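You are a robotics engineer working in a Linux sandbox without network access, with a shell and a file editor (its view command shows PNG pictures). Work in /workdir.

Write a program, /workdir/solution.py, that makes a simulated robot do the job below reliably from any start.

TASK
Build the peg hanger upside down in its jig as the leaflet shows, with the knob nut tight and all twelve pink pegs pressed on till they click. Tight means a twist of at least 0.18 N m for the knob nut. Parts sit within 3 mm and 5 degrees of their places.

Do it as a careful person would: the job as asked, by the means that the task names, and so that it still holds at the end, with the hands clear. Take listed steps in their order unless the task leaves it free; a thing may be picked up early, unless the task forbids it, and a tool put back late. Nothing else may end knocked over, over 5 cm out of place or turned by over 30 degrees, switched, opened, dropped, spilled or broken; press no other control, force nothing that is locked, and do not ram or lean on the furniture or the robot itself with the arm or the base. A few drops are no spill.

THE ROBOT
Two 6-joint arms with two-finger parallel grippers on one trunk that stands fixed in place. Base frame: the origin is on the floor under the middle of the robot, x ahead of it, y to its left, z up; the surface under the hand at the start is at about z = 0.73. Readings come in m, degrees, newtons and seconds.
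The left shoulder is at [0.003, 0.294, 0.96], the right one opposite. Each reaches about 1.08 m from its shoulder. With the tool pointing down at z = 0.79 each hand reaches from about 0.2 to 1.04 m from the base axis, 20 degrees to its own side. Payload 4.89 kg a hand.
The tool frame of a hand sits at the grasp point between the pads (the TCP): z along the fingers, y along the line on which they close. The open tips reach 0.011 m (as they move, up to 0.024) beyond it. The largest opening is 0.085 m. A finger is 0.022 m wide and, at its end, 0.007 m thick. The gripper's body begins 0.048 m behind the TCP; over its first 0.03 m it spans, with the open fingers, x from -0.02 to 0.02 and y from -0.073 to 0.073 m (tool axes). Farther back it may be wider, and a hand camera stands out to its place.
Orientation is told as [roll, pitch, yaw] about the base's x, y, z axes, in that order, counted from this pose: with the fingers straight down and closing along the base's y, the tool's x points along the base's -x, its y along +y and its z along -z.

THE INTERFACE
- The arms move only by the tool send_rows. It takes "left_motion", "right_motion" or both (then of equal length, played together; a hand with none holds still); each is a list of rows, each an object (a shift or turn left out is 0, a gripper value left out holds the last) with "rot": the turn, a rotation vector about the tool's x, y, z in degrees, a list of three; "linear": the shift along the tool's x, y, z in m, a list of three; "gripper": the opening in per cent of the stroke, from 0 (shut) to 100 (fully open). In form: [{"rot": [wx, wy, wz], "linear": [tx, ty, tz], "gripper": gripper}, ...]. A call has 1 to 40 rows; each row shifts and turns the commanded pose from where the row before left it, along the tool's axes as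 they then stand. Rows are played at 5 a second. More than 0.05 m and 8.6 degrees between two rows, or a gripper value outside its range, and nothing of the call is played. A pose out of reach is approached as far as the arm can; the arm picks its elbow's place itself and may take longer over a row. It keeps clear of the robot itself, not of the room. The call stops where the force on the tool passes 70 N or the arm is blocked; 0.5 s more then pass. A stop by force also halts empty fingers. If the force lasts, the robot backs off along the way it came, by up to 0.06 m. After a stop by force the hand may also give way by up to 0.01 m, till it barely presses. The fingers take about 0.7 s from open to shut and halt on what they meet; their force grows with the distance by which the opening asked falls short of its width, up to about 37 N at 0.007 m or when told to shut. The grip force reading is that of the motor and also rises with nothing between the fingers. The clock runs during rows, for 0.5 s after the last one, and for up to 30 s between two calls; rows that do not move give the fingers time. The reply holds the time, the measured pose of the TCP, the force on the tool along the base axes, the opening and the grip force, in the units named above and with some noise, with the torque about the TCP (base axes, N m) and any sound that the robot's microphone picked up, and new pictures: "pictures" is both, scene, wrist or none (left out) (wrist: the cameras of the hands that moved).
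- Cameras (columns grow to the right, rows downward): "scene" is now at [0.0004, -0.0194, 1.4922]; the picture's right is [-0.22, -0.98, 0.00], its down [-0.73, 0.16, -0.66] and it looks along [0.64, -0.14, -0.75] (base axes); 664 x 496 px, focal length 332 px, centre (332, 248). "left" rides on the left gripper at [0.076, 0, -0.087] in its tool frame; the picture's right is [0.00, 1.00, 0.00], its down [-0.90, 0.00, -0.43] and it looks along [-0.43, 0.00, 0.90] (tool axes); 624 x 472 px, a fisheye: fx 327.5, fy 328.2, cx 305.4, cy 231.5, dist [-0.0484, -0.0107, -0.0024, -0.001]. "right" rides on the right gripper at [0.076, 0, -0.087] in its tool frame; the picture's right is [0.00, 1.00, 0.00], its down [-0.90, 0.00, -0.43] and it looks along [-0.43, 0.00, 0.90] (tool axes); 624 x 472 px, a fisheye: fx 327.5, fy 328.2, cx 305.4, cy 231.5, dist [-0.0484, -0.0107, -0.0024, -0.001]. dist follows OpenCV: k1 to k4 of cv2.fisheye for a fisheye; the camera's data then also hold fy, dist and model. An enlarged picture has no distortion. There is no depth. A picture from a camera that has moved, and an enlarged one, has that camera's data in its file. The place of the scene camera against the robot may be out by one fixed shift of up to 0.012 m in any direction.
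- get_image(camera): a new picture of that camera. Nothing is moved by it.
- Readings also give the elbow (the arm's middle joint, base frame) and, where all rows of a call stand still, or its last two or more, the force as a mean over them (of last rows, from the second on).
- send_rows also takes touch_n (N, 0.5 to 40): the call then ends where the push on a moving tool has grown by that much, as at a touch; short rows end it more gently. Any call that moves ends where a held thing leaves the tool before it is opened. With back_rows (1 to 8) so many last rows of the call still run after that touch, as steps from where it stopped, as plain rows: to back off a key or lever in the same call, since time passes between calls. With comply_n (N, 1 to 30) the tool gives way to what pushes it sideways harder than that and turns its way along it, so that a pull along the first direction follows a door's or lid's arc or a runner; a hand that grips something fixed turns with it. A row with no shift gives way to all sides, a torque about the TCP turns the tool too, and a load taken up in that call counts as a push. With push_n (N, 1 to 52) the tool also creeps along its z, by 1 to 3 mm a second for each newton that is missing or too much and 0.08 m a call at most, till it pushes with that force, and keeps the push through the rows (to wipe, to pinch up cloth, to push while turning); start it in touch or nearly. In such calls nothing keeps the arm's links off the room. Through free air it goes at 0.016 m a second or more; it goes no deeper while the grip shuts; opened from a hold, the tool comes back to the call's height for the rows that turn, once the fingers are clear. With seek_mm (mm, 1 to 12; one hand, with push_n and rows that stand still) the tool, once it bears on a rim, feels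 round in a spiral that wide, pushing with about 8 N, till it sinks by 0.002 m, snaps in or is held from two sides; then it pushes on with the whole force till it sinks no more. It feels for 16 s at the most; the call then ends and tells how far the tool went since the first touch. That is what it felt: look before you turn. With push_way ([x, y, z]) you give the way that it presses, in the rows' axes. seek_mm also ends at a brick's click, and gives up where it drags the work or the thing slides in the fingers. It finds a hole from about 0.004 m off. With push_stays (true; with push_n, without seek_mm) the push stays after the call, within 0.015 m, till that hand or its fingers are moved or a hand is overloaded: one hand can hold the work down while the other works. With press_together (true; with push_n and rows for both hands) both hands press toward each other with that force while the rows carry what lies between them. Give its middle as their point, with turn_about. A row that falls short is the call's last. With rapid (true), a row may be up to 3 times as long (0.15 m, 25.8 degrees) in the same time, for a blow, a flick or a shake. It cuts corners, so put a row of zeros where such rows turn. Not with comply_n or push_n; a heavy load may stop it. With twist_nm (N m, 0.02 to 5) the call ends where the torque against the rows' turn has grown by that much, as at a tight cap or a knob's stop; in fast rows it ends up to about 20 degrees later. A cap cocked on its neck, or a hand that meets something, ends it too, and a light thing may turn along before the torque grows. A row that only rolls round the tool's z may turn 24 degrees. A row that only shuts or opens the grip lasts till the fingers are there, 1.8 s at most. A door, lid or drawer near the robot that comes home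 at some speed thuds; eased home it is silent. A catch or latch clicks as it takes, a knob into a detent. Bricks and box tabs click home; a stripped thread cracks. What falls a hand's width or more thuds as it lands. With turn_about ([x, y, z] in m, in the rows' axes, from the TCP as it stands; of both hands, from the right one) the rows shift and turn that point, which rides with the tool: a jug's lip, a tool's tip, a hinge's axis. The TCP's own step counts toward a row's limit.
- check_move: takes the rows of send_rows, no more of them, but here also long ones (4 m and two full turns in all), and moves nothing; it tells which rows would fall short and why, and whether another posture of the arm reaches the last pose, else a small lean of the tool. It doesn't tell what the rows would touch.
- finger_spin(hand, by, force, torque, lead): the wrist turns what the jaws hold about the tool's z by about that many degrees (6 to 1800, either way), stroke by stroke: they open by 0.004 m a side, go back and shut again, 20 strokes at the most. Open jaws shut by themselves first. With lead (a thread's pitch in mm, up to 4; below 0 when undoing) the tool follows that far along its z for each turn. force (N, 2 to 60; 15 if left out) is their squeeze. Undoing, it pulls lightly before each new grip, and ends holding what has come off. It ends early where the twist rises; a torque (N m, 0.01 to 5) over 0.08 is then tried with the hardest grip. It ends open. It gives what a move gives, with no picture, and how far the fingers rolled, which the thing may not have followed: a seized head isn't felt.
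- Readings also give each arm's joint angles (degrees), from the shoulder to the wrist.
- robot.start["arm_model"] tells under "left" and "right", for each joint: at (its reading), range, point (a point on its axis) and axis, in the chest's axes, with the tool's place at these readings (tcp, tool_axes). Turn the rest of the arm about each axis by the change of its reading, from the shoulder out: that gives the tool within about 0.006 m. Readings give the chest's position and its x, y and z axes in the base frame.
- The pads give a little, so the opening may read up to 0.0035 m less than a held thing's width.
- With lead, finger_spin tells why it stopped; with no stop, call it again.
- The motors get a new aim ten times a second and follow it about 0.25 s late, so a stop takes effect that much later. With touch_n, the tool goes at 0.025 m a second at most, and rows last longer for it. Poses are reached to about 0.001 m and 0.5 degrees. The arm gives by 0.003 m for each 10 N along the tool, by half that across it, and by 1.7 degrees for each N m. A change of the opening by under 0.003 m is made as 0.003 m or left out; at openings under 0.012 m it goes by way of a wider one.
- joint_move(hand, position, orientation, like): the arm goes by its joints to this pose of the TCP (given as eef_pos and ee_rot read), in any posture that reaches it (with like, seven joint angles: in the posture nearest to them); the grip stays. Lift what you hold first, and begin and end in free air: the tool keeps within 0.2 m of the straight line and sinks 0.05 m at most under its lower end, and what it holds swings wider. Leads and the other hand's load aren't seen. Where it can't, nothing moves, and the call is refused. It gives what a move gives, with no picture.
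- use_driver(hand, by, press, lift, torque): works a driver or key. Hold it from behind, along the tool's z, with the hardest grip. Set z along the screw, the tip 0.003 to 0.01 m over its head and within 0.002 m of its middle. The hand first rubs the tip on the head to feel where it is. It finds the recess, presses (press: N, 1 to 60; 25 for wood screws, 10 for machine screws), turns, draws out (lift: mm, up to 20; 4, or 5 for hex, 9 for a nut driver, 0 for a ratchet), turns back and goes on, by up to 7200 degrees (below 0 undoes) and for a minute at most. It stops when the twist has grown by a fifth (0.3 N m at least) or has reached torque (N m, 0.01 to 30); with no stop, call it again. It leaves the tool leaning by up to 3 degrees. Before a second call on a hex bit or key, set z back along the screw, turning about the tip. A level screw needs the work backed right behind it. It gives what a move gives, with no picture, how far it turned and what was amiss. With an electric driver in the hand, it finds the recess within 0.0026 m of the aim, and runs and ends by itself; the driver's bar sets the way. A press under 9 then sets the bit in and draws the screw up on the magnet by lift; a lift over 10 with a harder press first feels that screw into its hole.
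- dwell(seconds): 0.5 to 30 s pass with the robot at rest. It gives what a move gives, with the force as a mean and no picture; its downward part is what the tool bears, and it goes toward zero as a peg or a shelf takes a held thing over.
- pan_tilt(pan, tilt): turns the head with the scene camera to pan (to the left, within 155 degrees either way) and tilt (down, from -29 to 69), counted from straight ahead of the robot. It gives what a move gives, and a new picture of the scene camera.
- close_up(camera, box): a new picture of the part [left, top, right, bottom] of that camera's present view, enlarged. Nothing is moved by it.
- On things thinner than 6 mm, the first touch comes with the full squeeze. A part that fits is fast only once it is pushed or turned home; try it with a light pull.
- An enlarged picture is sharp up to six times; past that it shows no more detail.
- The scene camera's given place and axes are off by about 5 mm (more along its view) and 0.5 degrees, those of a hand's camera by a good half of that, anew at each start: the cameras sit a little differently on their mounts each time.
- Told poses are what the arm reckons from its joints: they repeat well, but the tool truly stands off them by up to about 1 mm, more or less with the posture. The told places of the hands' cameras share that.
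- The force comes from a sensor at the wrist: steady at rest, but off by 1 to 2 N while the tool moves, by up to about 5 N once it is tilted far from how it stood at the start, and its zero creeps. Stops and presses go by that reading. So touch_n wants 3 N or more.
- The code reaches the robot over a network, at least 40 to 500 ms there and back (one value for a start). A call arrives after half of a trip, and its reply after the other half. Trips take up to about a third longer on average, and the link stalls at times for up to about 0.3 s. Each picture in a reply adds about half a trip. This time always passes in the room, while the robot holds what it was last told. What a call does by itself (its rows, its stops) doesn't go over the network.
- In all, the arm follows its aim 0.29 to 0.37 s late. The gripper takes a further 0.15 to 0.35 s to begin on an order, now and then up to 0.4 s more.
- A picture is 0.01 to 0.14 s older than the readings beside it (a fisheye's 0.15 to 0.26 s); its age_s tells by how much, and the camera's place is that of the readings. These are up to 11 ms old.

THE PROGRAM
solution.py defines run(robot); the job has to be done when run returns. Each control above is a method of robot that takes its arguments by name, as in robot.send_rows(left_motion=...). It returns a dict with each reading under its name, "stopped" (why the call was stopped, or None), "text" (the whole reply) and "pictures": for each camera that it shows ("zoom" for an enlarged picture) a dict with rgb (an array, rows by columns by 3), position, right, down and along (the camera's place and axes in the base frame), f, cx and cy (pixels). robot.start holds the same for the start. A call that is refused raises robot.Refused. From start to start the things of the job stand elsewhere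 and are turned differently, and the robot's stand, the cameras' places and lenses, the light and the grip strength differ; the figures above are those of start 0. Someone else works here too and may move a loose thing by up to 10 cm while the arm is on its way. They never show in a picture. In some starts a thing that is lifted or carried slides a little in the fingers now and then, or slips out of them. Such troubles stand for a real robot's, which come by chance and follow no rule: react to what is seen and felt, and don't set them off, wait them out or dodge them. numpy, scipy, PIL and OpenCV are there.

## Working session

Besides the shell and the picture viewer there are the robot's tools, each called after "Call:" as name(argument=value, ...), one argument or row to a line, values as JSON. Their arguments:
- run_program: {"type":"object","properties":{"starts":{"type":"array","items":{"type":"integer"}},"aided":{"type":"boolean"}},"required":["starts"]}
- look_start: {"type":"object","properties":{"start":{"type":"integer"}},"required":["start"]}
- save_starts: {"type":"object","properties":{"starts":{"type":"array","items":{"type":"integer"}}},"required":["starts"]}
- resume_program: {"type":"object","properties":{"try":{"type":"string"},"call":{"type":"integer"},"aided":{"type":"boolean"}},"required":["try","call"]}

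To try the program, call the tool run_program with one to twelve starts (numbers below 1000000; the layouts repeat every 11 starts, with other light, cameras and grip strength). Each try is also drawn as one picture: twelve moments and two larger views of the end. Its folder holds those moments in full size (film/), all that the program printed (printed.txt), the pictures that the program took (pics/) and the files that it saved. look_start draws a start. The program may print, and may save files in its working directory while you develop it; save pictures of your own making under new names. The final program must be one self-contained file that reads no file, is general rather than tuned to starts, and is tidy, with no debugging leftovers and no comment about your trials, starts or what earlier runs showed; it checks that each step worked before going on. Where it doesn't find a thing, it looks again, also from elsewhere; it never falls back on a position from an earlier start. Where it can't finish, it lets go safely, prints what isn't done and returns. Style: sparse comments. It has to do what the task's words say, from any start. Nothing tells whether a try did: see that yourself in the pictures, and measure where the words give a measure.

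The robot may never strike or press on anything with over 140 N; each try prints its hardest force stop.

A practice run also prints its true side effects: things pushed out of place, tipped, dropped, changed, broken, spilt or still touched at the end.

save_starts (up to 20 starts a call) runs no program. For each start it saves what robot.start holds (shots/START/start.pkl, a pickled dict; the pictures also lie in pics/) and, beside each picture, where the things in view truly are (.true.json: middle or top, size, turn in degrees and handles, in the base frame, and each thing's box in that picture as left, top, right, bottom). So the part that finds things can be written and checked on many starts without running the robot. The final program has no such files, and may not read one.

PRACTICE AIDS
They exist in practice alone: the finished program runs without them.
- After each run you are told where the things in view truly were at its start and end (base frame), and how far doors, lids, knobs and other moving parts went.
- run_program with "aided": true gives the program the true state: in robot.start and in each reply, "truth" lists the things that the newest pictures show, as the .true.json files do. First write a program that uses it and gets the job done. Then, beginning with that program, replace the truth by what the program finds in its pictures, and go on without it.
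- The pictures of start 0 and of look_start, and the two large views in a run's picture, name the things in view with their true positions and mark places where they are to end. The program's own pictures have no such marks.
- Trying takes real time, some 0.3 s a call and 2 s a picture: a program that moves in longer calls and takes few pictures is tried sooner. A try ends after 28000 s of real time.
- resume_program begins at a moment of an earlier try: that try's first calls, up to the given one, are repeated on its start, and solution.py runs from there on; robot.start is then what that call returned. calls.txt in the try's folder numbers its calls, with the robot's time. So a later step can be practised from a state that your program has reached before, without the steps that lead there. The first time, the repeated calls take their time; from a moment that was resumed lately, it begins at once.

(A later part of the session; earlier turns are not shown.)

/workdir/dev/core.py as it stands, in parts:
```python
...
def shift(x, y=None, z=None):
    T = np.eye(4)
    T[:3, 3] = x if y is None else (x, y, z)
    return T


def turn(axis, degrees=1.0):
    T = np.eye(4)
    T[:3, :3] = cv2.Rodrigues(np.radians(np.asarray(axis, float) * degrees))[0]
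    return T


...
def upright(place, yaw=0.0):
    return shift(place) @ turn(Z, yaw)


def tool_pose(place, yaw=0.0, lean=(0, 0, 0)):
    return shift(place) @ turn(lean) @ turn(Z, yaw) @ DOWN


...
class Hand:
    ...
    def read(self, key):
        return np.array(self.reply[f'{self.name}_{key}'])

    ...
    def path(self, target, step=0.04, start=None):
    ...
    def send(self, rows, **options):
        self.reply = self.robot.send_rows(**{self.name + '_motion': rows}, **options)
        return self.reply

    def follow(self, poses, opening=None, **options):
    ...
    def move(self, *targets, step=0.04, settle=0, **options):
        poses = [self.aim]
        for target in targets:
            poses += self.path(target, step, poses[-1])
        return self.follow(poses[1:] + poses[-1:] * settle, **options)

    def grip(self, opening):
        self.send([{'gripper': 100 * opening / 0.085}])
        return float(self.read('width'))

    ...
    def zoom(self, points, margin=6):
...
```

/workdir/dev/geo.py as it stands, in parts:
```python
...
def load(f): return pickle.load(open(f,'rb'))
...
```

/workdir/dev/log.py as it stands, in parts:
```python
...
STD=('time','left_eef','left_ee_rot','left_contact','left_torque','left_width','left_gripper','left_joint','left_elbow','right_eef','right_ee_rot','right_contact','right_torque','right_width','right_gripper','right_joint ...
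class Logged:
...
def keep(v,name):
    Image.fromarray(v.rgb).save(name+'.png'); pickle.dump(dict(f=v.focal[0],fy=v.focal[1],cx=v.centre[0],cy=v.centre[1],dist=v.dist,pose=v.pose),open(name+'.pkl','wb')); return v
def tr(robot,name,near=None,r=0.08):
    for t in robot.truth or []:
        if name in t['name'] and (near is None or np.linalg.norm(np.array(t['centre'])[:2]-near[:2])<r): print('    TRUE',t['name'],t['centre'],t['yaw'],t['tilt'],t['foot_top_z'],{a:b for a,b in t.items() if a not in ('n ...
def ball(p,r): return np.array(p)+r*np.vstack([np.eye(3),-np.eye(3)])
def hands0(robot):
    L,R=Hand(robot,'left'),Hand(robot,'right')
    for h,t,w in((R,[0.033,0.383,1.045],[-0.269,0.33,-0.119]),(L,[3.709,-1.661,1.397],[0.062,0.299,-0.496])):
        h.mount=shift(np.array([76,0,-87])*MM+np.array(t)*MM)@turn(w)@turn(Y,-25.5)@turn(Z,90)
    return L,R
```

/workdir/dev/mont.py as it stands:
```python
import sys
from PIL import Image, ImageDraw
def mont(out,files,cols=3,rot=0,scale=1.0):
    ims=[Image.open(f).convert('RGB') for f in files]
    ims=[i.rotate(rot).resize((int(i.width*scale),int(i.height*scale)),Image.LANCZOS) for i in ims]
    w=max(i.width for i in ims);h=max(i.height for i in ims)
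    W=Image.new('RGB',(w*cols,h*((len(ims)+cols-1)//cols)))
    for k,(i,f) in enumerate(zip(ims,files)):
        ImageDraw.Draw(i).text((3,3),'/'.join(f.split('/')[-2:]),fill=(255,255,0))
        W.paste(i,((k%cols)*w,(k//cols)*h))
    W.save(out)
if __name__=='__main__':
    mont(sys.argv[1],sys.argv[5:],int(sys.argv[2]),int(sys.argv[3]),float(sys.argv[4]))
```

Call:
resume_program(
  try="008_start0",
  call=78,
  aided=true,
)

```text
start 0: the program ran to its end; ended at 373 s after 31 calls; force stops 0; side effects: none; picture: runs/010_start0/film.png
truly, at the start (base frame, m): hanger arm middle [0.394, 0.041, 0.739], turned -21.0 degrees; hanger arm middle [0.423, 0.141, 0.739], turned -8.0 degrees; hanger arm middle [0.435, 0.232, 0.739], turned 15.0 degrees; hanger arm middle [0.573, 0.032, 0.739], turned 8.0 degrees; hanger arm middle [0.686, 0.133, 0.739], turned 23.0 degrees; hanger arm middle [0.641, 0.224, 0.739], turned 19.0 degrees; hub cover middle [0.371, -0.33, 0.738], turned -73.0 degrees; knob nut middle [0.374, -0.518, 0.738], turned -118.0 degrees; hanger peg middle [0.5, -0.343, 0.771], turned -90.0 degrees; hanger peg middle [0.5, -0.389, 0.771], turned -90.0 degrees; hanger peg middle [0.5, -0.435, 0.771], turned -90.0 degrees; hanger peg middle [0.5, -0.481, 0.771], turned -90.0 degrees; hanger peg middle [0.57, -0.343, 0.771], turned -90.0 degrees; hanger peg middle [0.57, -0.389, 0.771], turned -90.0 degrees; hanger peg middle [0.57, -0.435, 0.771], turned -90.0 degrees; hanger peg middle [0.57, -0.481, 0.771], turned -90.0 degrees
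truly, at the end (base frame, m): hanger arm middle [0.52, -0.225, 0.819], turned -89.0 degrees; hanger arm middle [0.593, -0.182, 0.819], turned -29.0 degrees; hanger arm middle [0.447, -0.182, 0.819], turned -149.0 degrees; hanger arm middle [0.573, 0.032, 0.739], turned 8.0 degrees; hanger arm middle [0.446, -0.097, 0.819], turned 151.0 degrees; hanger arm middle [0.52, -0.055, 0.819], turned 91.0 degrees; hub cover middle [0.52, -0.14, 0.83], turned -68.0 degrees; knob nut middle [0.52, -0.14, 0.847], turned -144.0 degrees; hanger peg middle [0.5, -0.343, 0.771], turned -90.0 degrees; hanger peg middle [0.5, -0.389, 0.771], turned -90.0 degrees; hanger peg middle [0.5, -0.435, 0.771], turned -90.0 degrees; hanger peg middle [0.5, -0.481, 0.771], turned -90.0 degrees; hanger peg middle [0.57, -0.343, 0.771], turned -90.0 degrees; hanger peg middle [0.57, -0.389, 0.771], turned -90.0 degrees; hanger peg middle [0.57, -0.435, 0.771], turned -90.0 degrees; hanger peg middle [0.57, -0.481, 0.771], turned -90.0 degrees
0.41, -0.391, 0.738] -118.0 0 [0.73, 0.746] 
{'pan': np.float64(-17.668749167443714), 'roll': np.float64(-17.668749167443714), 'span': np.float64(0.22680927977782864), 'forearm': array([ 0.2732, -0.4879,  0.9968]), 'fold': np.float64(90.0)}
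#14 r 1  t 177.1 [0.4096, -0.3908, 0.7949] [0.0, 0.0, -0.3] F [0.8, -0.2, -0.1] T [0.03, 0.11, 0.0] w 0.0505 0.1  
#15 r 5  t 179.0 [0.4088, -0.3904, 0.7548] [0.0, 0.0, -0.3] F [0.3, -0.6, 0.1] T [0.09, 0.02, 0.03] w 0.0505 0.1  
#16 r 1  t 181.3 [0.4087, -0.3903, 0.7549] [0.0, 0.0, 0.0] F [0.32, -0.61, 0.05] T [0.1, 0.04, 0.02] w 0.0333 36.5  
#17 r 14  t 185.0 [0.519, -0.1392, 0.8808] [-0.1, 0.0, 0.0] F [0.6, -0.55, -0.09] T [0.1, 0.01, 0.02] w 0.0333 36.5  
    TRUE knob nut [0.52, -0.14, 0.864] -118.0 0 [0.856, 0.872] 
#19 l 19  t 190.2 [0.5203, 0.1, 0.9299] [0.2, -50.1, -90.0] F [-2.09, 3.4, 0.4] T [-0.27, -0.19, 0.23] w 0.0851 0.1  
#21 r 18 {'touch_n': 4} t 194.2 [0.5193, -0.1396, 0.871] [0.1, -0.1, -0.1] F [-0.3, -0.7, 0.5] T [0.16, -0.04, 0.01] w 0.0333 36.5 STOP ["stopped in row 14 (right hand): the force on the tool changed by as much as was asked; the commanded pose now lies on the row's line, as far along as the tool got"]
#22 r 3  t 195.7 [0.5193, -0.1396, 0.871] [0.1, -0.1, -0.1] F [-0.1, -0.53, 0.08] T [0.12, 0.01, 0.0] w 0.0333 36.6  
    TRUE knob nut [0.521, -0.14, 0.854] -118.0 0 [0.846, 0.863] 
#24 r finger_spin {'hand': 'right', 'by': 360, 'lead': 1.25, 'torque': 0.25} t 226.6 [0.5191, -0.1393, 0.87] [0.3, -0.4, 0.7] F [0.33, -0.27, -0.45] T [0.04, 0.03, 0.02] w 0.0505 0.0  ['fingers rolled: 360.0', 'strokes: 4']
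    TRUE knob nut [0.52, -0.14, 0.853] -117.0 0 [0.845, 0.861] 
#26 r finger_spin {'hand': 'right', 'by': 1800, 'lead': 1.25, 'torque': 0.25} t 295.9 [0.5195, -0.1392, 0.8694] [-0.2, -0.4, -129.1] F [-0.02, -0.77, -0.36] T [0.11, -0.03, 0.01] w 0.0505 0.0  ['fingers rolled: 1030.0', 'strokes: 7']
    TRUE knob nut [0.52, -0.14, 0.85] -66.0 0 [0.842, 0.858] 
#28 r finger_spin {'hand': 'right', 'by': 1800, 'lead': 1.25, 'torque': 0.25} t 370.4 [0.5189, -0.1401, 0.8681] [-0.1, 0.8, 21.3] F [-0.07, -0.93, -0.59] T [0.12, -0.02, -0.01] w 0.0495 0.1 STOP ['fingers rolled: 796.0', 'strokes: 7', 'stopped: the twist at the wrist rose to the torque asked for']
    TRUE knob nut [0.52, -0.14, 0.847] -144.0 0 [0.839, 0.855] 
#30 r 2  t 372.2 [0.5191, -0.1399, 0.9181] [-0.1, 0.8, 21.3] F [0.1, -0.8, -0.7] T [0.1, 0.01, 0.0] w 0.0495 0.1  
    TRUE knob nut [0.52, -0.14, 0.847] -144.0 0 [0.839, 0.855]
```

```bash
cd /workdir; head -16 runs/010_start0/printed.txt | cut -c1-300; cd runs/010_start0; python3 ../../dev/mont.py ../../v/m.png 4 0 0.55 nut1.png nut1b.png nut1c.png nut3.png nut3l.png nut4l.png nut5l1.png nut6l.png
```

```text
#1 r 17  t 158.0 [0.3766, -0.5106, 0.7952] [0.1, 25.0, 62.1] F [1.09, -1.54, -0.09] T [0.12, 0.14, -0.08] w 0.0495 0.0  
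#2 r 5  t 159.9 [0.3776, -0.5107, 0.755] [0.1, 25.0, 62.1] F [1.0, -1.0, -0.1] T [0.11, 0.14, -0.08] w 0.0495 0.1  
#3 r 1  t 162.2 [0.3776, -0.5107, 0.7551] [0.1, 25.0, 62.1] F [1.09, -1.24, 0.88] T [0.17, 0.16, -0.11] w 0.0337 37.1  
#5 r 3  t 164.2 [0.3767, -0.5105, 0.7698] [0.1, 25.0, 62.1] F [0.53, -1.48, -0.93] T [0.15, 0.14, -0.11] w 0.0337 36.5  
    TRUE knob nut [0.374, -0.518, 0.753] -118.0 0 [0.745, 0.761] 
#7 r 6  t 166.8 [0.4128, -0.3833, 0.7697] [0.1, 25.1, 62.1] F [0.87, -0.86, -0.83] T [0.17, 0.13, -0.11] w 0.0337 36.7  
    TRUE knob nut [0.41, -0.391, 0.753] -118.0 0 [0.745, 0.761] 
#9 r 6 {'touch_n': 4} t 169.6 [0.4131, -0.3833, 0.7551] [0.1, 25.1, 62.1] F [0.9, -1.4, 0.1] T [0.17, 0.1, -0.1] w 0.0337 36.9 STOP ["stopped in row 6 (right hand): the force on the tool changed by as much as was asked; the commanded pose now lies on the row's line, as far along as the tool got"]
#10 r 1  t 171.0 [0.4131, -0.3834, 0.7551] [0.1, 25.1, 62.1] F [0.71, -1.42, -0.04] T [0.15, 0.09, -0.09] w 0.0505 0.2  
#11 r 1  t 172.1 [0.4126, -0.3825, 0.7951] [0.0, 25.0, 62.1] F [0.7, -1.5, -0.6] T [0.16, 0.12, -0.1] w 0.0505 0.0  
#12 r 13  t 175.5 [0.4098, -0.3899, 0.7957] [0.0, 0.0, -0.3] F [0.42, -0.22, -0.16] T [0.03, 0.07, 0.01] w 0.0505 0.1  
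    TRUE knob nut [0.41, -0.391, 0.738] -118.0 0 [0.73, 0.746] 
{'pan': np.float64(-17.668749167443714), 'roll': np.float64(-17.668749167443714), 'span': np.float64(0.22680927977782864), 'forearm': array([ 0.2732, -0.4879,  0.9968]), 'fold': np.float64(90.0)}
#14 r 1  t 177.1 [0.4096, -0.3908, 0.7949] [0.0, 0.0, -0.3] F [0.8, -0.2, -0.1] T [0.03, 0.11, 0.0] w 0.0505 0.1  
#15 r 5  t 179.0 [0.4088, -0.3904, 0.7548] [0.0, 0.0, -0.3] F [0.3, -0.6, 0.1] T [0.09, 0.02, 0.03] w 0.0505 0.1  
#16 r 1  t 181.3 [0.4087, -0.3903, 0.7549] [0.0, 0.0, 0.0] F [0.32, -0.61, 0.05] T [0.1, 0.04, 0.02] w 0.0333 36.5  
```

View /workdir/v/m.png

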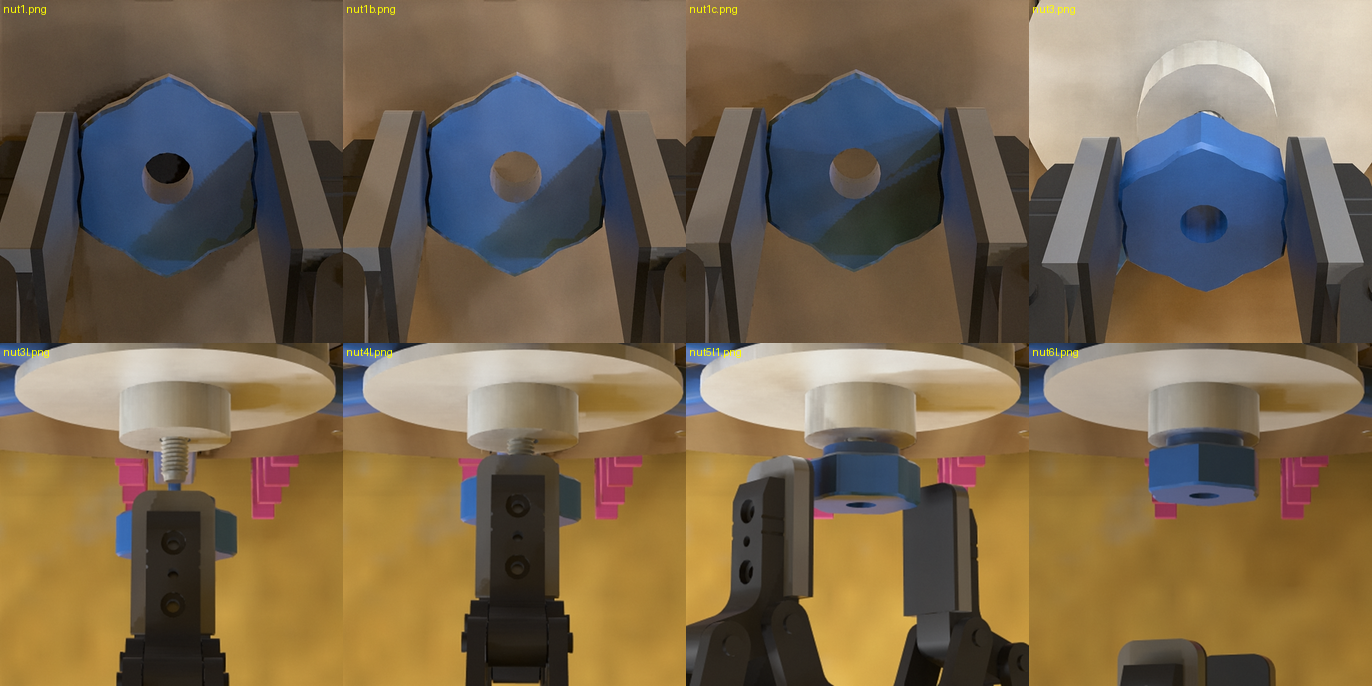

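```bash
cd /workdir; tail -3 runs/010_start0/calls.txt; ls runs; python3 - <<'EOF'
import json
d=json.load(open('shots/0/pics/000_scene.true.json')) if __import__('os').path.exists('shots/0/pics/000_scene.true.json') else None
import glob;print(glob.glob('shots/0/*')+glob.glob('shots/0/pics/*'))
print(json.dumps(d)[:1500])
EOF
```

```text
107 370.6 s close_up
108 372.2 s send_rows
109 372.4 s close_up
002_start1
003_start0
004_start0
005_start0
006_start0
007_start0
008_start0
009_start0
010_start0
['shots/0/start.pkl', 'shots/0/pics', 'shots/0/pics/000_scene.png', 'shots/0/pics/000_left.json', 'shots/0/pics/000_left.png', 'shots/0/pics/000_scene.json', 'shots/0/pics/000_scene.true.json', 'shots/0/pics/000_right.true.json', 'shots/0/pics/000_right.png', 'shots/0/pics/000_left.true.json', 'shots/0/pics/000_right.json']
{"time_s": 0.0, "things": [{"name": "hanger arm", "centre": [0.394, 0.041, 0.739], "size": [0.13, 0.016, 0.018], "yaw": -21.0, "tilt": 0, "foot_top_z": [0.73, 0.748], "box": [258, 314, 279, 367]}, {"name": "hanger arm", "centre": [0.423, 0.141, 0.739], "size": [0.13, 0.016, 0.018], "yaw": -8.0, "tilt": 0, "foot_top_z": [0.73, 0.748], "box": [219, 312, 234, 364]}, {"name": "hanger arm", "centre": [0.435, 0.232, 0.739], "size": [0.13, 0.016, 0.018], "yaw": 15.0, "tilt": 0, "foot_top_z": [0.73, 0.748], "box": [178, 316, 198, 365]}, {"name": "hanger arm", "centre": [0.573, 0.032, 0.739], "size": [0.13, 0.016, 0.018], "yaw": 8.0, "tilt": 0, "foot_top_z": [0.73, 0.748], "box": [258, 261, 275, 300]}, {"name": "hanger arm", "centre": [0.686, 0.133, 0.739], "size": [0.13, 0.016, 0.018], "yaw": 23.0, "tilt": 0, "foot_top_z": [0.73, 0.748], "box": [217, 240, 240, 271]}, {"name": "hanger arm", "centre": [0.641, 0.224, 0.739], "size": [0.13, 0.016, 0.018], "yaw": 19.0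, "tilt": 0, "foot_top_z": [0.73, 0.748], "box": [185, 255, 205, 291]}, {"name": "hub cover", "centre": [0.371, -0.33, 0.738], "size": [0.092, 0.092, 0.017], "yaw": -73.0, "tilt": 0, "foot_top_z": [0.73, 0.747], "box": [399, 303, 436, 336]}, {"name": "knob nut", "centre": [0.374, -0.518, 0.738], "size": [0.033, 0.033, 0.016], "yaw": -118.0, "tilt": 0, "foot_top_z": [0.73, 0.746], "box": [478, 296, 493, 309]}, {"name": "hanger peg", "centre": [0.5, -0.343, 0.771], "size": [0.016, 0.014, 0.062], "yaw": -90.0, "tilt": 0, "foot_t
```

View /workdir/runs/010_start0/film.png

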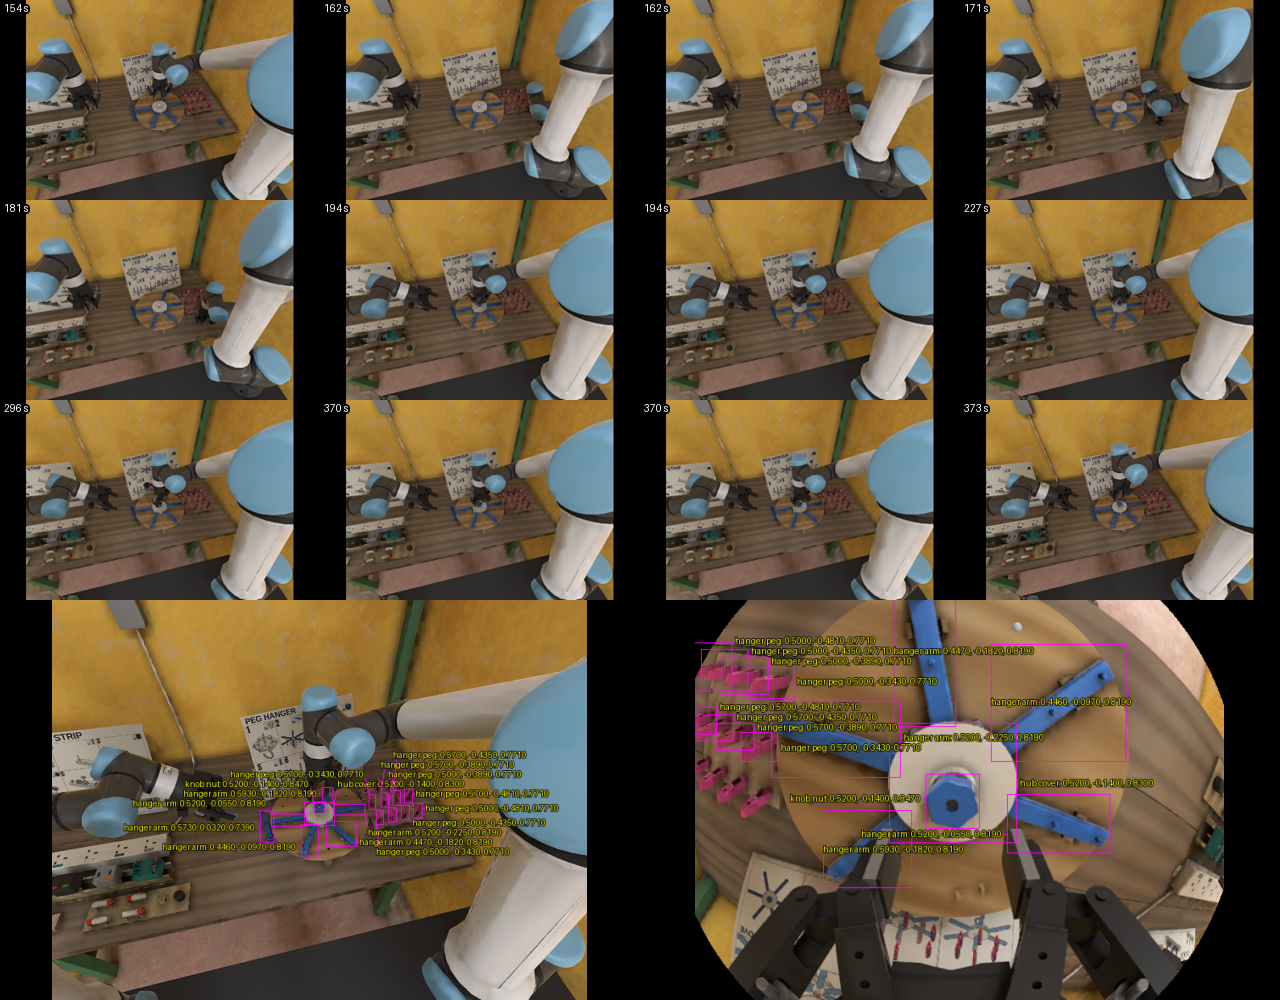

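```bash
cd /workdir; cat > dev/e9.py <<'EOF'
def run(robot):
    robot=Logged(robot);L,R=hands0(robot)
    up=lambda T,d:shift(0,0,d)@T
    H=np.array([.51917,-.13975,.8093]);o=np.array([-.0008,.0004,-.0007])
    L.move(tool_pose([.45,.15,.95],-90,[-50,0,0]))
    R.move(up(R.aim,.04))
    def stud(a,r): return H+[r*np.cos(np.radians(a)),r*np.sin(np.radians(a)),.012]
    for k,(xy,l,a,mode) in enumerate([((.5,-.343),0,-90,'step'),((.57,-.343),0,-30,'push'),((.64,-.343),0,-150,'seek'),((.5,-.389),20,90,'push')]):
        N=np.r_[xy,.74]+o
        G=tool_pose(N+[0,0,.036],90,[-l,0,0])@shift(0,0,-.005)
        R.move(up(G,.19),up(G,.065),opening=.034,settle=2);keep(R.zoom(ball(N+[0,0,.03],.04)),f'peg{k}_0')
        R.move(G,step=.015);R.grip(0);keep(R.zoom(ball(N+[0,0,.03],.04)),f'peg{k}_1')
        S=stud(a,.088)
        M=upright(S,a+90 if a!=90 else 0)@shift(-N);P=M@G
        R.move(up(G,.02),step=.01);R.move(up(G,.17),up(P,.085),up(P,.014),settle=2);keep(R.zoom(ball(S+[0,0,.03],.04)),f'peg{k}_2');tr(robot,'peg',S,.02)
        R.move(up(P,-.002),step=.001,touch_n=4);R.send([{}]*3);print('height',(R.pose-P)[2,3])
        way=(R.aim[:3,:3].T@-Z).tolist()
        if mode=='step':
            for i in range(14):
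                R.move(up(R.aim,-.0015),settle=3);print('height',(R.pose-P)[2,3])
                if R.read('contact_force')[2]>48: break
        elif mode=='push':
            R.follow([R.aim]*10,push_n=40,push_way=way);print('height',(R.pose-P)[2,3])
        else:
            R.follow([R.aim]*10,push_n=40,seek_mm=3);print('height',(R.pose-P)[2,3])
        R.send([{}]*3)
        keep(R.zoom(ball(S+[0,0,.03],.04)),f'peg{k}_3');tr(robot,'peg',S,.02)
        R.grip(.034);R.aim=R.pose;R.samples=1;R.move(up(P,.075),settle=2);keep(R.zoom(ball(S+[0,0,.03],.04)),f'peg{k}_4');tr(robot,'peg',S,.02)
        R.move(up(P,.1))
EOF
cat dev/core.py dev/log.py dev/e9.py > solution.py
```

```text
(no output)
```

Call:
resume_program(
  try="010_start0",
  call=109,
  aided=true,
)

```text
start 0: the program ran to its end; ended at 515 s after 83 calls; force stops 0; side effects: none; picture: runs/011_start0/film.png
truly, at the start (base frame, m): hanger arm middle [0.394, 0.041, 0.739], turned -21.0 degrees; hanger arm middle [0.423, 0.141, 0.739], turned -8.0 degrees; hanger arm middle [0.435, 0.232, 0.739], turned 15.0 degrees; hanger arm middle [0.573, 0.032, 0.739], turned 8.0 degrees; hanger arm middle [0.686, 0.133, 0.739], turned 23.0 degrees; hanger arm middle [0.641, 0.224, 0.739], turned 19.0 degrees; hub cover middle [0.371, -0.33, 0.738], turned -73.0 degrees; knob nut middle [0.374, -0.518, 0.738], turned -118.0 degrees; hanger peg middle [0.5, -0.343, 0.771], turned -90.0 degrees; hanger peg middle [0.5, -0.389, 0.771], turned -90.0 degrees; hanger peg middle [0.5, -0.435, 0.771], turned -90.0 degrees; hanger peg middle [0.5, -0.481, 0.771], turned -90.0 degrees; hanger peg middle [0.57, -0.343, 0.771], turned -90.0 degrees; hanger peg middle [0.57, -0.389,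 0.771], turned -90.0 degrees; hanger peg middle [0.57, -0.435, 0.771], turned -90.0 degrees; hanger peg middle [0.57, -0.481, 0.771], turned -90.0 degrees
truly, at the end (base frame, m): hanger arm middle [0.52, -0.225, 0.819], turned -90.0 degrees; hanger arm middle [0.594, -0.183, 0.819], turned -29.0 degrees; hanger arm middle [0.447, -0.182, 0.819], turned -149.0 degrees; hanger arm middle [0.573, 0.032, 0.739], turned 8.0 degrees; hanger arm middle [0.446, -0.097, 0.819], turned 151.0 degrees; hanger arm middle [0.521, -0.055, 0.819], turned 90.0 degrees; hub cover middle [0.52, -0.139, 0.83], turned -67.0 degrees; knob nut middle [0.52, -0.14, 0.847], turned -140.0 degrees; hanger peg middle [0.52, -0.228, 0.853], turned -90.0 degrees; hanger peg middle [0.521, -0.052, 0.853], turned -90.0 degrees; hanger peg middle [0.5, -0.435, 0.771], turned -90.0 degrees; hanger peg middle [0.5, -0.481, 0.771], turned -90.0 degrees; hanger peg middle [0.597, -0.184, 0.853], turned -30.0 degrees; hanger peg middle [0.57, -0.389, 0.771], turned -90.0 degrees; hanger peg middle [0.57, -0.435, 0.771], turned -90.0 degrees; hanger peg middle [0.57, -0.481, 0.771], turned -90.0 degrees
nded pose is now the measured one']
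height 0.0020999999999998797
#61 r 3  t 479.5 [0.4448, -0.182, 0.8644] [-1.4, 2.2, 30.3] F [-0.33, -0.95, -0.08] T [0.16, -0.05, -0.01] w 0.0119 37.3  
#63 r 1  t 481.4 [0.4448, -0.182, 0.8644] [-1.4, 2.2, 30.3] F [-0.01, -0.96, -0.16] T [0.11, -0.03, -0.01] w 0.0337 0.1  
#64 r 4  t 483.1 [0.4432, -0.1838, 0.9367] [-0.1, 0.1, 29.8] F [-0.79, -1.29, -0.29] T [0.17, -0.06, -0.01] w 0.0337 0.1  
#66 r 1  t 484.6 [0.443, -0.1838, 0.9625] [-0.1, 0.1, 30.3] F [-0.5, -1.2, -0.9] T [0.17, -0.09, 0.0] w 0.0337 0.1  
#67 r 16  t 488.7 [0.4994, -0.3868, 0.8444] [-0.1, 20.0, 90.1] F [0.89, -1.82, -0.15] T [0.25, 0.04, -0.03] w 0.0337 0.0  
#69 r 5  t 491.1 [0.4989, -0.3866, 0.7797] [-0.1, 20.0, 90.1] F [0.7, -1.6, 0.1] T [0.21, 0.09, -0.03] w 0.0337 0.1  
#70 r 1  t 492.7 [0.4988, -0.3866, 0.7797] [-0.1, 20.0, 90.1] F [0.67, -1.53, 0.27] T [0.2, 0.1, -0.03] w 0.0119 36.7  
#72 r 3  t 494.7 [0.4991, -0.3865, 0.7994] [-0.1, 20.0, 90.1] F [0.4, -1.5, -0.6] T [0.17, 0.05, -0.05] w 0.0119 36.6  
#73 r 17  t 499.0 [0.52, -0.0497, 0.8764] [0.1, 19.9, 89.8] F [0.87, -1.62, -0.67] T [0.22, 0.08, -0.02] w 0.0119 36.6  
    TRUE hanger peg [0.52, -0.052, 0.866] -90.0 0 [0.835, 0.897] 
#75 r 17 {'touch_n': 4} t 502.4 [0.5201, -0.0497, 0.8696] [0.1, 19.9, 89.8] F [0.1, -1.2, 0.0] T [0.21, -0.05, 0.03] w 0.0119 36.7 STOP ["stopped in row 11 (right hand): the force on the tool changed by as much as was asked; the commanded pose now lies on the row's line, as far along as the tool got"]
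#76 r 3  t 503.8 [0.5201, -0.0497, 0.8699] [0.1, 19.9, 89.8] F [-0.02, -1.43, 0.06] T [0.23, -0.04, 0.02] w 0.0119 36.8  
height 0.007901536896070427
#77 r 10 {'push_n': 40, 'push_way': [-0.34, -0.0, 0.94]} t 506.6 [0.5195, -0.0493, 0.8625] [-0.1, 20.2, 89.7] F [-5.52, -6.25, 29.91] T [0.0, 0.27, -0.04] w 0.0119 36.9  ['heard: snap']
height 0.0005015368960704647
#78 r 3  t 508.1 [0.5197, -0.0492, 0.8625] [-0.1, 20.2, 89.7] F [-5.63, -5.9, 38.21] T [0.03, 0.29, -0.05] w 0.0119 36.3  
    TRUE hanger peg [0.52, -0.052, 0.853] -90.0 0 [0.822, 0.884] 
#80 r 1  t 511.1 [0.5199, -0.0492, 0.8626] [-0.1, 20.1, 89.6] F [0.25, -1.52, 0.36] T [0.23, 0.07, 0.0] w 0.0337 0.1  
#81 r 4  t 512.8 [0.5196, -0.0515, 0.9211] [0.2, 19.9, 90.3] F [-0.02, -1.83, -0.1] T [0.17, 0.04, -0.01] w 0.0337 0.1  
    TRUE hanger peg [0.521, -0.052, 0.853] -90.0 0 [0.822, 0.884] 
#83 r 2  t 514.5 [0.5192, -0.0503, 0.9621] [0.2, 19.8, 90.3] F [0.4, -1.6, -0.6] T [0.17, 0.04, -0.04] w 0.0337 0.1
```

```bash
cd /workdir; head -95 runs/011_start0/printed.txt | sed -e 's/the commanded pose.*//' -e 's/the force on the tool changed by as much as was asked/touch/' | cut -c1-400 | grep -v '^height'; cd runs/011_start0; python3 ../../dev/mont.py ../../v/m.png 5 0 0.45 peg0_?.png peg2_?.png peg3_?.png
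```

```text
#1 l 3  t 373.7 [0.4497, 0.1501, 0.9502] [0.3, -50.2, -90.0] F [-1.7, 3.3, 0.2] T [-0.24, -0.15, 0.13] w 0.0851 0.1  
#2 r 2  t 375.0 [0.5186, -0.1407, 0.9583] [0.0, -0.1, 25.2] F [0.3, -0.6, -0.6] T [0.09, 0.03, -0.01] w 0.0495 0.1  
#3 r 14  t 378.6 [0.4984, -0.3422, 0.846] [0.1, 0.0, 89.8] F [0.55, -1.05, -0.58] T [0.12, 0.0, 0.01] w 0.0343 0.1  
#5 r 5  t 380.9 [0.4997, -0.3414, 0.7803] [0.1, -0.1, 89.8] F [0.0, -0.6, 0.3] T [0.06, -0.01, 0.0] w 0.0343 0.1  
#6 r 1  t 382.6 [0.4996, -0.3413, 0.7802] [0.1, -0.1, 89.8] F [-0.08, -0.59, 0.24] T [0.07, -0.04, 0.0] w 0.0119 37.3  
#8 r 3  t 384.5 [0.4992, -0.3424, 0.8008] [0.1, 0.0, 89.8] F [-0.4, -0.5, -0.8] T [0.08, -0.07, -0.01] w 0.0119 36.4  
#9 r 11  t 387.6 [0.5192, -0.2275, 0.876] [-0.1, 0.0, 90.3] F [0.58, -0.98, -0.62] T [0.15, -0.02, 0.02] w 0.0119 36.5  
    TRUE hanger peg [0.52, -0.229, 0.866] -89.0 0 [0.835, 0.897] 
#11 r 16 {'touch_n': 4} t 391.1 [0.5197, -0.2272, 0.8682] [-0.1, 0.0, 90.3] F [0.5, -0.8, 0.3] T [0.13, -0.03, 0.01] w 0.0119 37.0 STOP ["stopped in row 11 (right hand): touch; 
#12 r 3  t 392.5 [0.5197, -0.2272, 0.8682] [-0.1, 0.0, 90.3] F [0.27, -1.03, -0.13] T [0.12, -0.03, 0.01] w 0.0119 36.5  
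#13 r 4  t 394.1 [0.5197, -0.2272, 0.8682] [-0.1, 0.0, 90.3] F [-0.22, -1.15, 2.66] T [0.11, 0.01, 0.01] w 0.0119 36.8  
#14 r 4  t 395.8 [0.5198, -0.2271, 0.8679] [-0.1, 0.1, 90.3] F [-0.21, -1.35, 6.54] T [0.12, 0.07, 0.02] w 0.0119 36.6  
#15 r 4  t 397.4 [0.5191, -0.2268, 0.8672] [-0.1, 0.1, 90.3] F [-0.74, -1.12, 7.98] T [0.11, 0.04, 0.01] w 0.0119 37.0  
#16 r 4  t 399.1 [0.5193, -0.2268, 0.8668] [-0.1, 0.1, 90.3] F [-1.56, -1.19, 10.0] T [0.08, 0.03, 0.01] w 0.0119 36.7  
#17 r 4  t 400.7 [0.5197, -0.2268, 0.866] [-0.1, 0.1, 90.3] F [-2.29, -1.31, 13.02] T [0.05, 0.11, -0.01] w 0.0119 36.5  
#18 r 4  t 402.3 [0.5197, -0.2268, 0.8657] [-0.1, 0.1, 90.3] F [-2.69, -1.39, 14.34] T [0.07, 0.09, -0.01] w 0.0119 37.1  
#19 r 4  t 404.0 [0.5199, -0.2267, 0.8628] [-0.1, 0.0, 90.3] F [-2.5, -2.01, 12.22] T [0.16, 0.09, 0.0] w 0.0119 37.1  ['heard: snap']
#20 r 4  t 405.6 [0.5199, -0.2267, 0.8628] [-0.1, 0.0, 90.3] F [-3.19, -2.25, 15.22] T [0.19, 0.09, 0.0] w 0.0119 37.1  
#21 r 4  t 407.2 [0.52, -0.2267, 0.8627] [-0.1, 0.0, 90.3] F [-4.26, -2.58, 19.93] T [0.19, 0.2, 0.0] w 0.0119 37.0  
#22 r 4  t 408.9 [0.52, -0.2266, 0.8627] [-0.1, 0.0, 90.3] F [-4.96, -2.77, 22.69] T [0.19, 0.19, -0.02] w 0.0119 37.3  
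#23 r 4  t 410.5 [0.5201, -0.2266, 0.8627] [-0.1, 0.0, 90.3] F [-6.06, -3.06, 27.39] T [0.18, 0.21, -0.01] w 0.0119 36.9  
#24 r 4  t 412.2 [0.5201, -0.2266, 0.8627] [-0.1, -0.1, 90.3] F [-6.23, -0.46, 29.88] T [0.17, 0.23, -0.01] w 0.0119 37.1  
#25 r 4  t 413.8 [0.52, -0.2266, 0.8627] [-0.3, -0.1, 90.3] F [-5.18, -1.13, 34.13] T [0.18, 0.2, 0.0] w 0.0119 37.0  
#26 r 4  t 415.5 [0.5202, -0.2266, 0.8627] [-0.2, 0.0, 90.3] F [-8.3, -3.51, 37.48] T [0.19, 0.28, -0.01] w 0.0119 37.1  
#27 r 3  t 416.9 [0.5202, -0.2265, 0.8627] [-0.2, 0.0, 90.3] F [-8.32, -3.45, 37.53] T [0.15, 0.24, -0.02] w 0.0119 36.8  
    TRUE hanger peg [0.521, -0.228, 0.853] -89.0 0 [0.822, 0.884] 
#29 r 1  t 419.7 [0.5202, -0.2265, 0.8628] [0.0, 0.0, 90.3] F [-0.17, -1.15, 0.04] T [0.18, 0.01, 0.01] w 0.0337 0.1  
#30 r 4  t 421.4 [0.518, -0.2283, 0.9219] [0.0, 0.0, 89.8] F [-0.54, -0.87, -0.51] T [0.09, 0.0, -0.01] w 0.0337 0.1  
    TRUE hanger peg [0.52, -0.228, 0.853] -89.0 0 [0.822, 0.884] 
#32 r 2  t 423.1 [0.5187, -0.228, 0.9628] [-0.1, 0.0, 89.8] F [-0.7, -0.7, -0.3] T [0.09, -0.11, -0.01] w 0.0337 0.0  
#33 r 10  t 426.0 [0.5696, -0.343, 0.8457] [-0.1, 0.0, 89.8] F [0.15, -0.92, -0.32] T [0.13, -0.05, 0.01] w 0.0337 0.1  
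#35 r 5  t 428.3 [0.5691, -0.3427, 0.7801] [0.0, 0.0, 90.2] F [-0.1, -0.8, 0.1] T [0.11, -0.04, 0.0] w 0.0337 0.1  
#36 r 1  t 429.8 [0.5698, -0.3429, 0.7802] [0.0, 0.0, 90.3] F [-0.32, -0.55, -0.11] T [0.07, -0.08, 0.0] w 0.0119 36.9  
#38 r 3  t 431.8 [0.57, -0.3428, 0.8006] [0.0, 0.0, 90.3] F [-0.3, -0.5, -0.6] T [0.08, -0.05, -0.02] w 0.0119 37.0  
#39 r 16  t 435.8 [0.5954, -0.1836, 0.8762] [0.0, 0.0, 150.0] F [0.51, -0.61, -0.53] T [0.08, 0.0, -0.01] w 0.0119 36.3  
    TRUE hanger peg [0.596, -0.184, 0.867] -30.0 1 [0.836, 0.898] 
#41 r 16 {'touch_n': 4} t 439.6 [0.5965, -0.1836, 0.867] [0.0, 0.1, 150.0] F [-0.1, -1.2, 0.5] T [0.17, -0.08, 0.0] w 0.0119 36.9 STOP ["stopped in row 13 (right hand): touch; 
#42 r 3  t 441.1 [0.5965, -0.1837, 0.867] [0.0, 0.1, 150.0] F [-0.08, -1.11, 0.14] T [0.12, -0.08, 0.0] w 0.0119 36.8  
#43 r 10 {'push_n': 40, 'push_way': [-0.0, -0.0, 1.0]} t 443.9 [0.5966, -0.1836, 0.8612] [0.0, 0.3, 150.0] F [-6.99, -3.32, 30.66] T [0.01, 0.26, 0.01] w 0.0119 36.6  ['heard: snap']
#44 r 3  t 445.4 [0.5967, -0.1837, 0.8612] [-0.1, 0.3, 150.0] F [-8.49, -3.97, 39.19] T [0.04, 0.24, 0.01] w 0.0119 36.9  
    TRUE hanger peg [0.597, -0.184, 0.853] -30.0 0 [0.822, 0.884] 
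#46 r 1  t 448.2 [0.5966, -0.1838, 0.8612] [-0.1, 0.4, 150.0] F [0.11, -0.86, 0.37] T [0.1, 0.01, 0.01] w 0.0337 0.0  
#47 r 4  t 449.8 [0.5948, -0.1834, 0.9205] [0.1, -0.4, 149.9] F [-0.32, -0.87, -0.17] T [0.1, -0.01, -0.01] w 0.0337 0.0  
    TRUE hanger peg [0.597, -0.184, 0.853] -30.0 0 [0.822, 0.884] 
#49 r 2  t 451.6 [0.5958, -0.1845, 0.9621] [-0.1, 0.1, 149.9] F [0.0, -0.6, -0.5] T [0.06, -0.01, -0.01] w 0.0337 0.1  
#50 r 14  t 455.2 [0.6397, -0.3424, 0.8451] [0.0, -0.1, 90.0] F [0.12, -1.02, -0.34] T [0.15, -0.01, 0.01] w 0.0337 0.1  
#52 r 5  t 457.6 [0.6393, -0.3421, 0.7799] [0.1, -0.1, 90.0] F [0.2, -0.9, 0.0] T [0.13, 0.01, 0.01] w 0.0337 0.1  
#53 r 1  t 459.2 [0.6395, -0.3422, 0.7798] [0.1, -0.1, 90.0] F [-0.13, -0.99, 0.01] T [0.13, -0.01, 0.01] w 0.0119 36.8  
#55 r 3  t 461.1 [0.6397, -0.3423, 0.8003] [0.0, -0.1, 90.0] F [-0.3, -0.8, -0.4] T [0.12, -0.06, -0.01] w 0.0119 37.0  
#56 r 16  t 465.1 [0.4429, -0.184, 0.8756] [-0.2, 0.1, 30.3] F [0.25, -0.93, -0.18] T [0.14, -0.02, 0.01] w 0.0119 36.6  
#58 r 16 {'touch_n': 4} t 468.2 [0.4432, -0.1839, 0.8702] [-0.2, 0.0, 30.3] F [0.1, -0.9, 0.2] T [0.15, -0.08, 0.01] w 0.0119 36.5 STOP ["stopped in row 9 (right hand): touch; 
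#59 r 3  t 469.6 [0.4432, -0.1839, 0.8704] [-0.2, 0.1, 30.3] F [-0.09, -0.83, 0.03] T [0.11, -0.06, 0.02] w 0.0119 36.7  
#60 r 10 {'push_n': 40, 'seek_mm': 3} t 478.1 [0.4449, -0.182, 0.8644] [-1.2, 2.3, 30.2] F [-1.04, -1.07, 10.34] T [0.17, -0.02, -0.02] w 0.0119 36.9 STOP ['the right tool went since the first touch: [0.0013, 0.0016, -0.0054]', 'heard: snap', 'stopped in row 10 (right hand): it sank and bears again, or is held from two sides; 
#61 r 3  t 479.5 [0.4448, -0.182, 0.8644] [-1.4, 2.2, 30.3] F [-0.33, -0.95, -0.08] T [0.16, -0.05, -0.01] w 0.0119 37.3  
#63 r 1  t 481.4 [0.4448, -0.182, 0.8644] [-1.4, 2.2, 30.3] F [-0.01, -0.96, -0.16] T [0.11, -0.03, -0.01] w 0.0337 0.1  
#64 r 4  t 483.1 [0.4432, -0.1838, 0.9367] [-0.1, 0.1, 29.8] F [-0.79, -1.29, -0.29] T [0.17, -0.06, -0.01] w 0.0337 0.1  
#66 r 1  t 484.6 [0.443, -0.1838, 0.9625] [-0.1, 0.1, 30.3] F [-0.5, -1.2, -0.9] T [0.17, -0.09, 0.0] w 0.0337 0.1  
#67 r 16  t 488.7 [0.4994, -0.3868, 0.8444] [-0.1, 20.0, 90.1] F [0.89, -1.82, -0.15] T [0.25, 0.04, -0.03] w 0.0337 0.0  
#69 r 5  t 491.1 [0.4989, -0.3866, 0.7797] [-0.1, 20.0, 90.1] F [0.7, -1.6, 0.1] T [0.21, 0.09, -0.03] w 0.0337 0.1  
#70 r 1  t 492.7 [0.4988, -0.3866, 0.7797] [-0.1, 20.0, 90.1] F [0.67, -1.53, 0.27] T [0.2, 0.1, -0.03] w 0.0119 36.7  
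#72 r 3  t 494.7 [0.4991, -0.3865, 0.7994] [-0.1, 20.0, 90.1] F [0.4, -1.5, -0.6] T [0.17, 0.05, -0.05] w 0.0119 36.6  
#73 r 17  t 499.0 [0.52, -0.0497, 0.8764] [0.1, 19.9, 89.8] F [0.87, -1.62, -0.67] T [0.22, 0.08, -0.02] w 0.0119 36.6  
    TRUE hanger peg [0.52, -0.052, 0.866] -90.0 0 [0.835, 0.897] 
#75 r 17 {'touch_n': 4} t 502.4 [0.5201, -0.0497, 0.8696] [0.1, 19.9, 89.8] F [0.1, -1.2, 0.0] T [0.21, -0.05, 0.03] w 0.0119 36.7 STOP ["stopped in row 11 (right hand): touch; 
#76 r 3  t 503.8 [0.5201, -0.0497, 0.8699] [0.1, 19.9, 89.8] F [-0.02, -1.43, 0.06] T [0.23, -0.04, 0.02] w 0.0119 36.8  
#77 r 10 {'push_n': 40, 'push_way': [-0.34, -0.0, 0.94]} t 506.6 [0.5195, -0.0493, 0.8625] [-0.1, 20.2, 89.7] F [-5.52, -6.25, 29.91] T [0.0, 0.27, -0.04] w 0.0119 36.9  ['heard: snap']
#78 r 3  t 508.1 [0.5197, -0.0492, 0.8625] [-0.1, 20.2, 89.7] F [-5.63, -5.9, 38.21] T [0.03, 0.29, -0.05] w 0.0119 36.3  
    TRUE hanger peg [0.52, -0.052, 0.853] -90.0 0 [0.822, 0.884] 
#80 r 1  t 511.1 [0.5199, -0.0492, 0.8626] [-0.1, 20.1, 89.6] F [0.25, -1.52, 0.36] T [0.23, 0.07, 0.0] w 0.0337 0.1  
#81 r 4  t 512.8 [0.5196, -0.0515, 0.9211] [0.2, 19.9, 90.3] F [-0.02, -1.83, -0.1] T [0.17, 0.04, -0.01] w 0.0337 0.1  
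    TRUE hanger peg [0.521, -0.052, 0.853] -90.0 0 [0.822, 0.884] 
#83 r 2  t 514.5 [0.5192, -0.0503, 0.9621] [0.2, 19.8, 90.3] F [0.4, -1.6, -0.6] T [0.17, 0.04, -0.04] w 0.0337 0.1  
```

View /workdir/v/m.png

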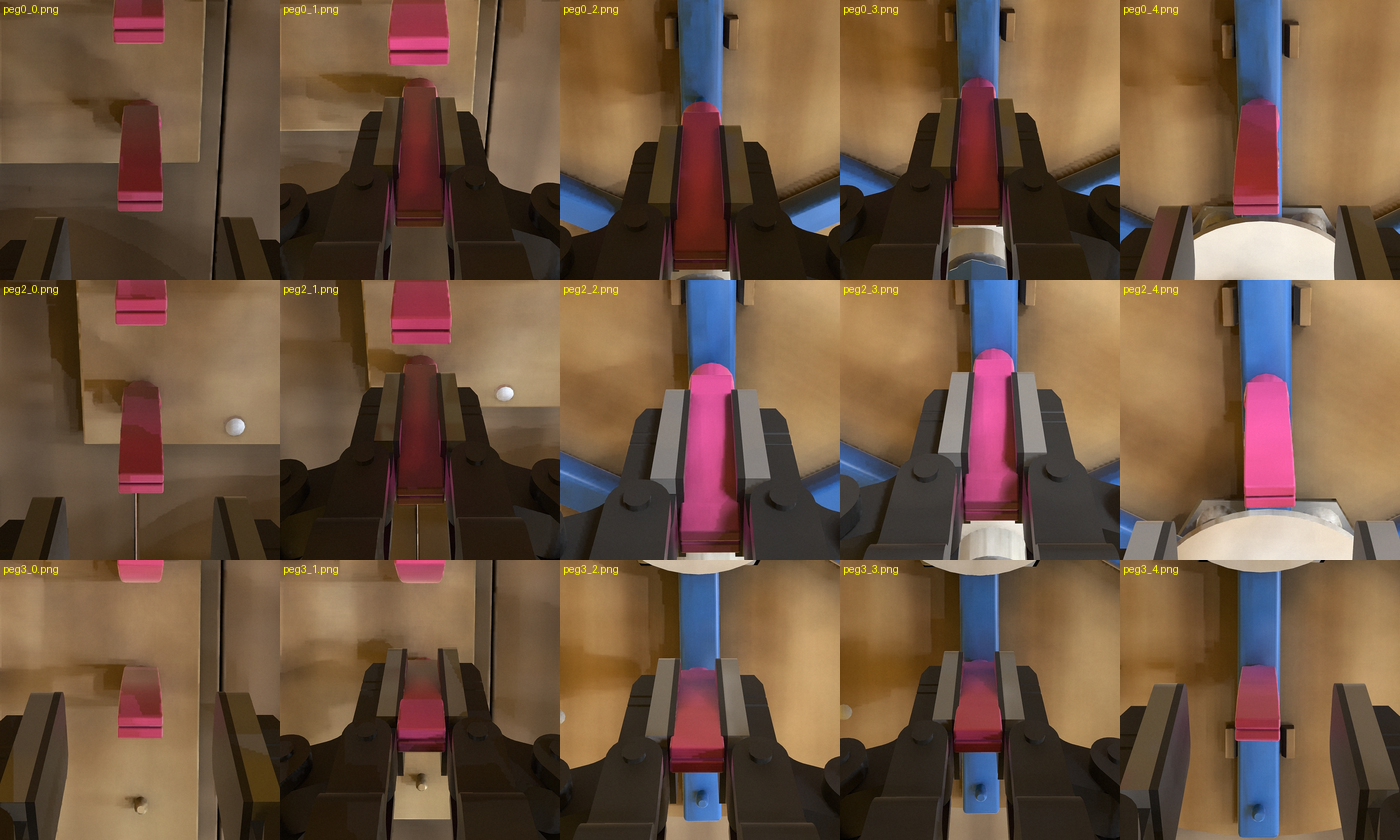

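```bash
cd /workdir; tail -2 runs/011_start0/calls.txt; cat > dev/e10.py <<'EOF'
def run(robot):
    L,R=hands0(robot)
    up=lambda T,d:shift(0,0,d)@T
    H=np.array([.51917,-.13975,.8093])
    def yaw():
        r=robot.close_up(camera='right',box=[200,100,400,400])
        return [(t['name'],t['yaw'],t['centre']) for t in r['truth'] if 'nut' in t['name'] or 'cover' in t['name']]
    G=tool_pose(H+[0,0,.057],60)
    R.move(up(G,.1),opening=.05);print(yaw());robot.dwell(seconds=30);print(yaw());R.move(G,step=.02,settle=2)
    t0=R.read('torque');print(t0)
    print(R.grip(0),yaw())
    for i in range(26):
        R.move(R.aim@turn(Z,3),settle=3)
        print(R.read('ee_rot')[2],(R.read('torque')-t0)[2].round(2),R.read('mean force'),yaw() if i%2 else '',[l for l in R.reply['text'].split('\n') if not l.startswith(STD)])
    R.grip(.05);print(yaw());robot.dwell(seconds=30);print(yaw())
    R.move(up(R.aim,.1))
EOF
cat dev/core.py dev/log.py dev/e10.py > solution.py
```

```text
191 512.9 s close_up
192 514.5 s send_rows
```

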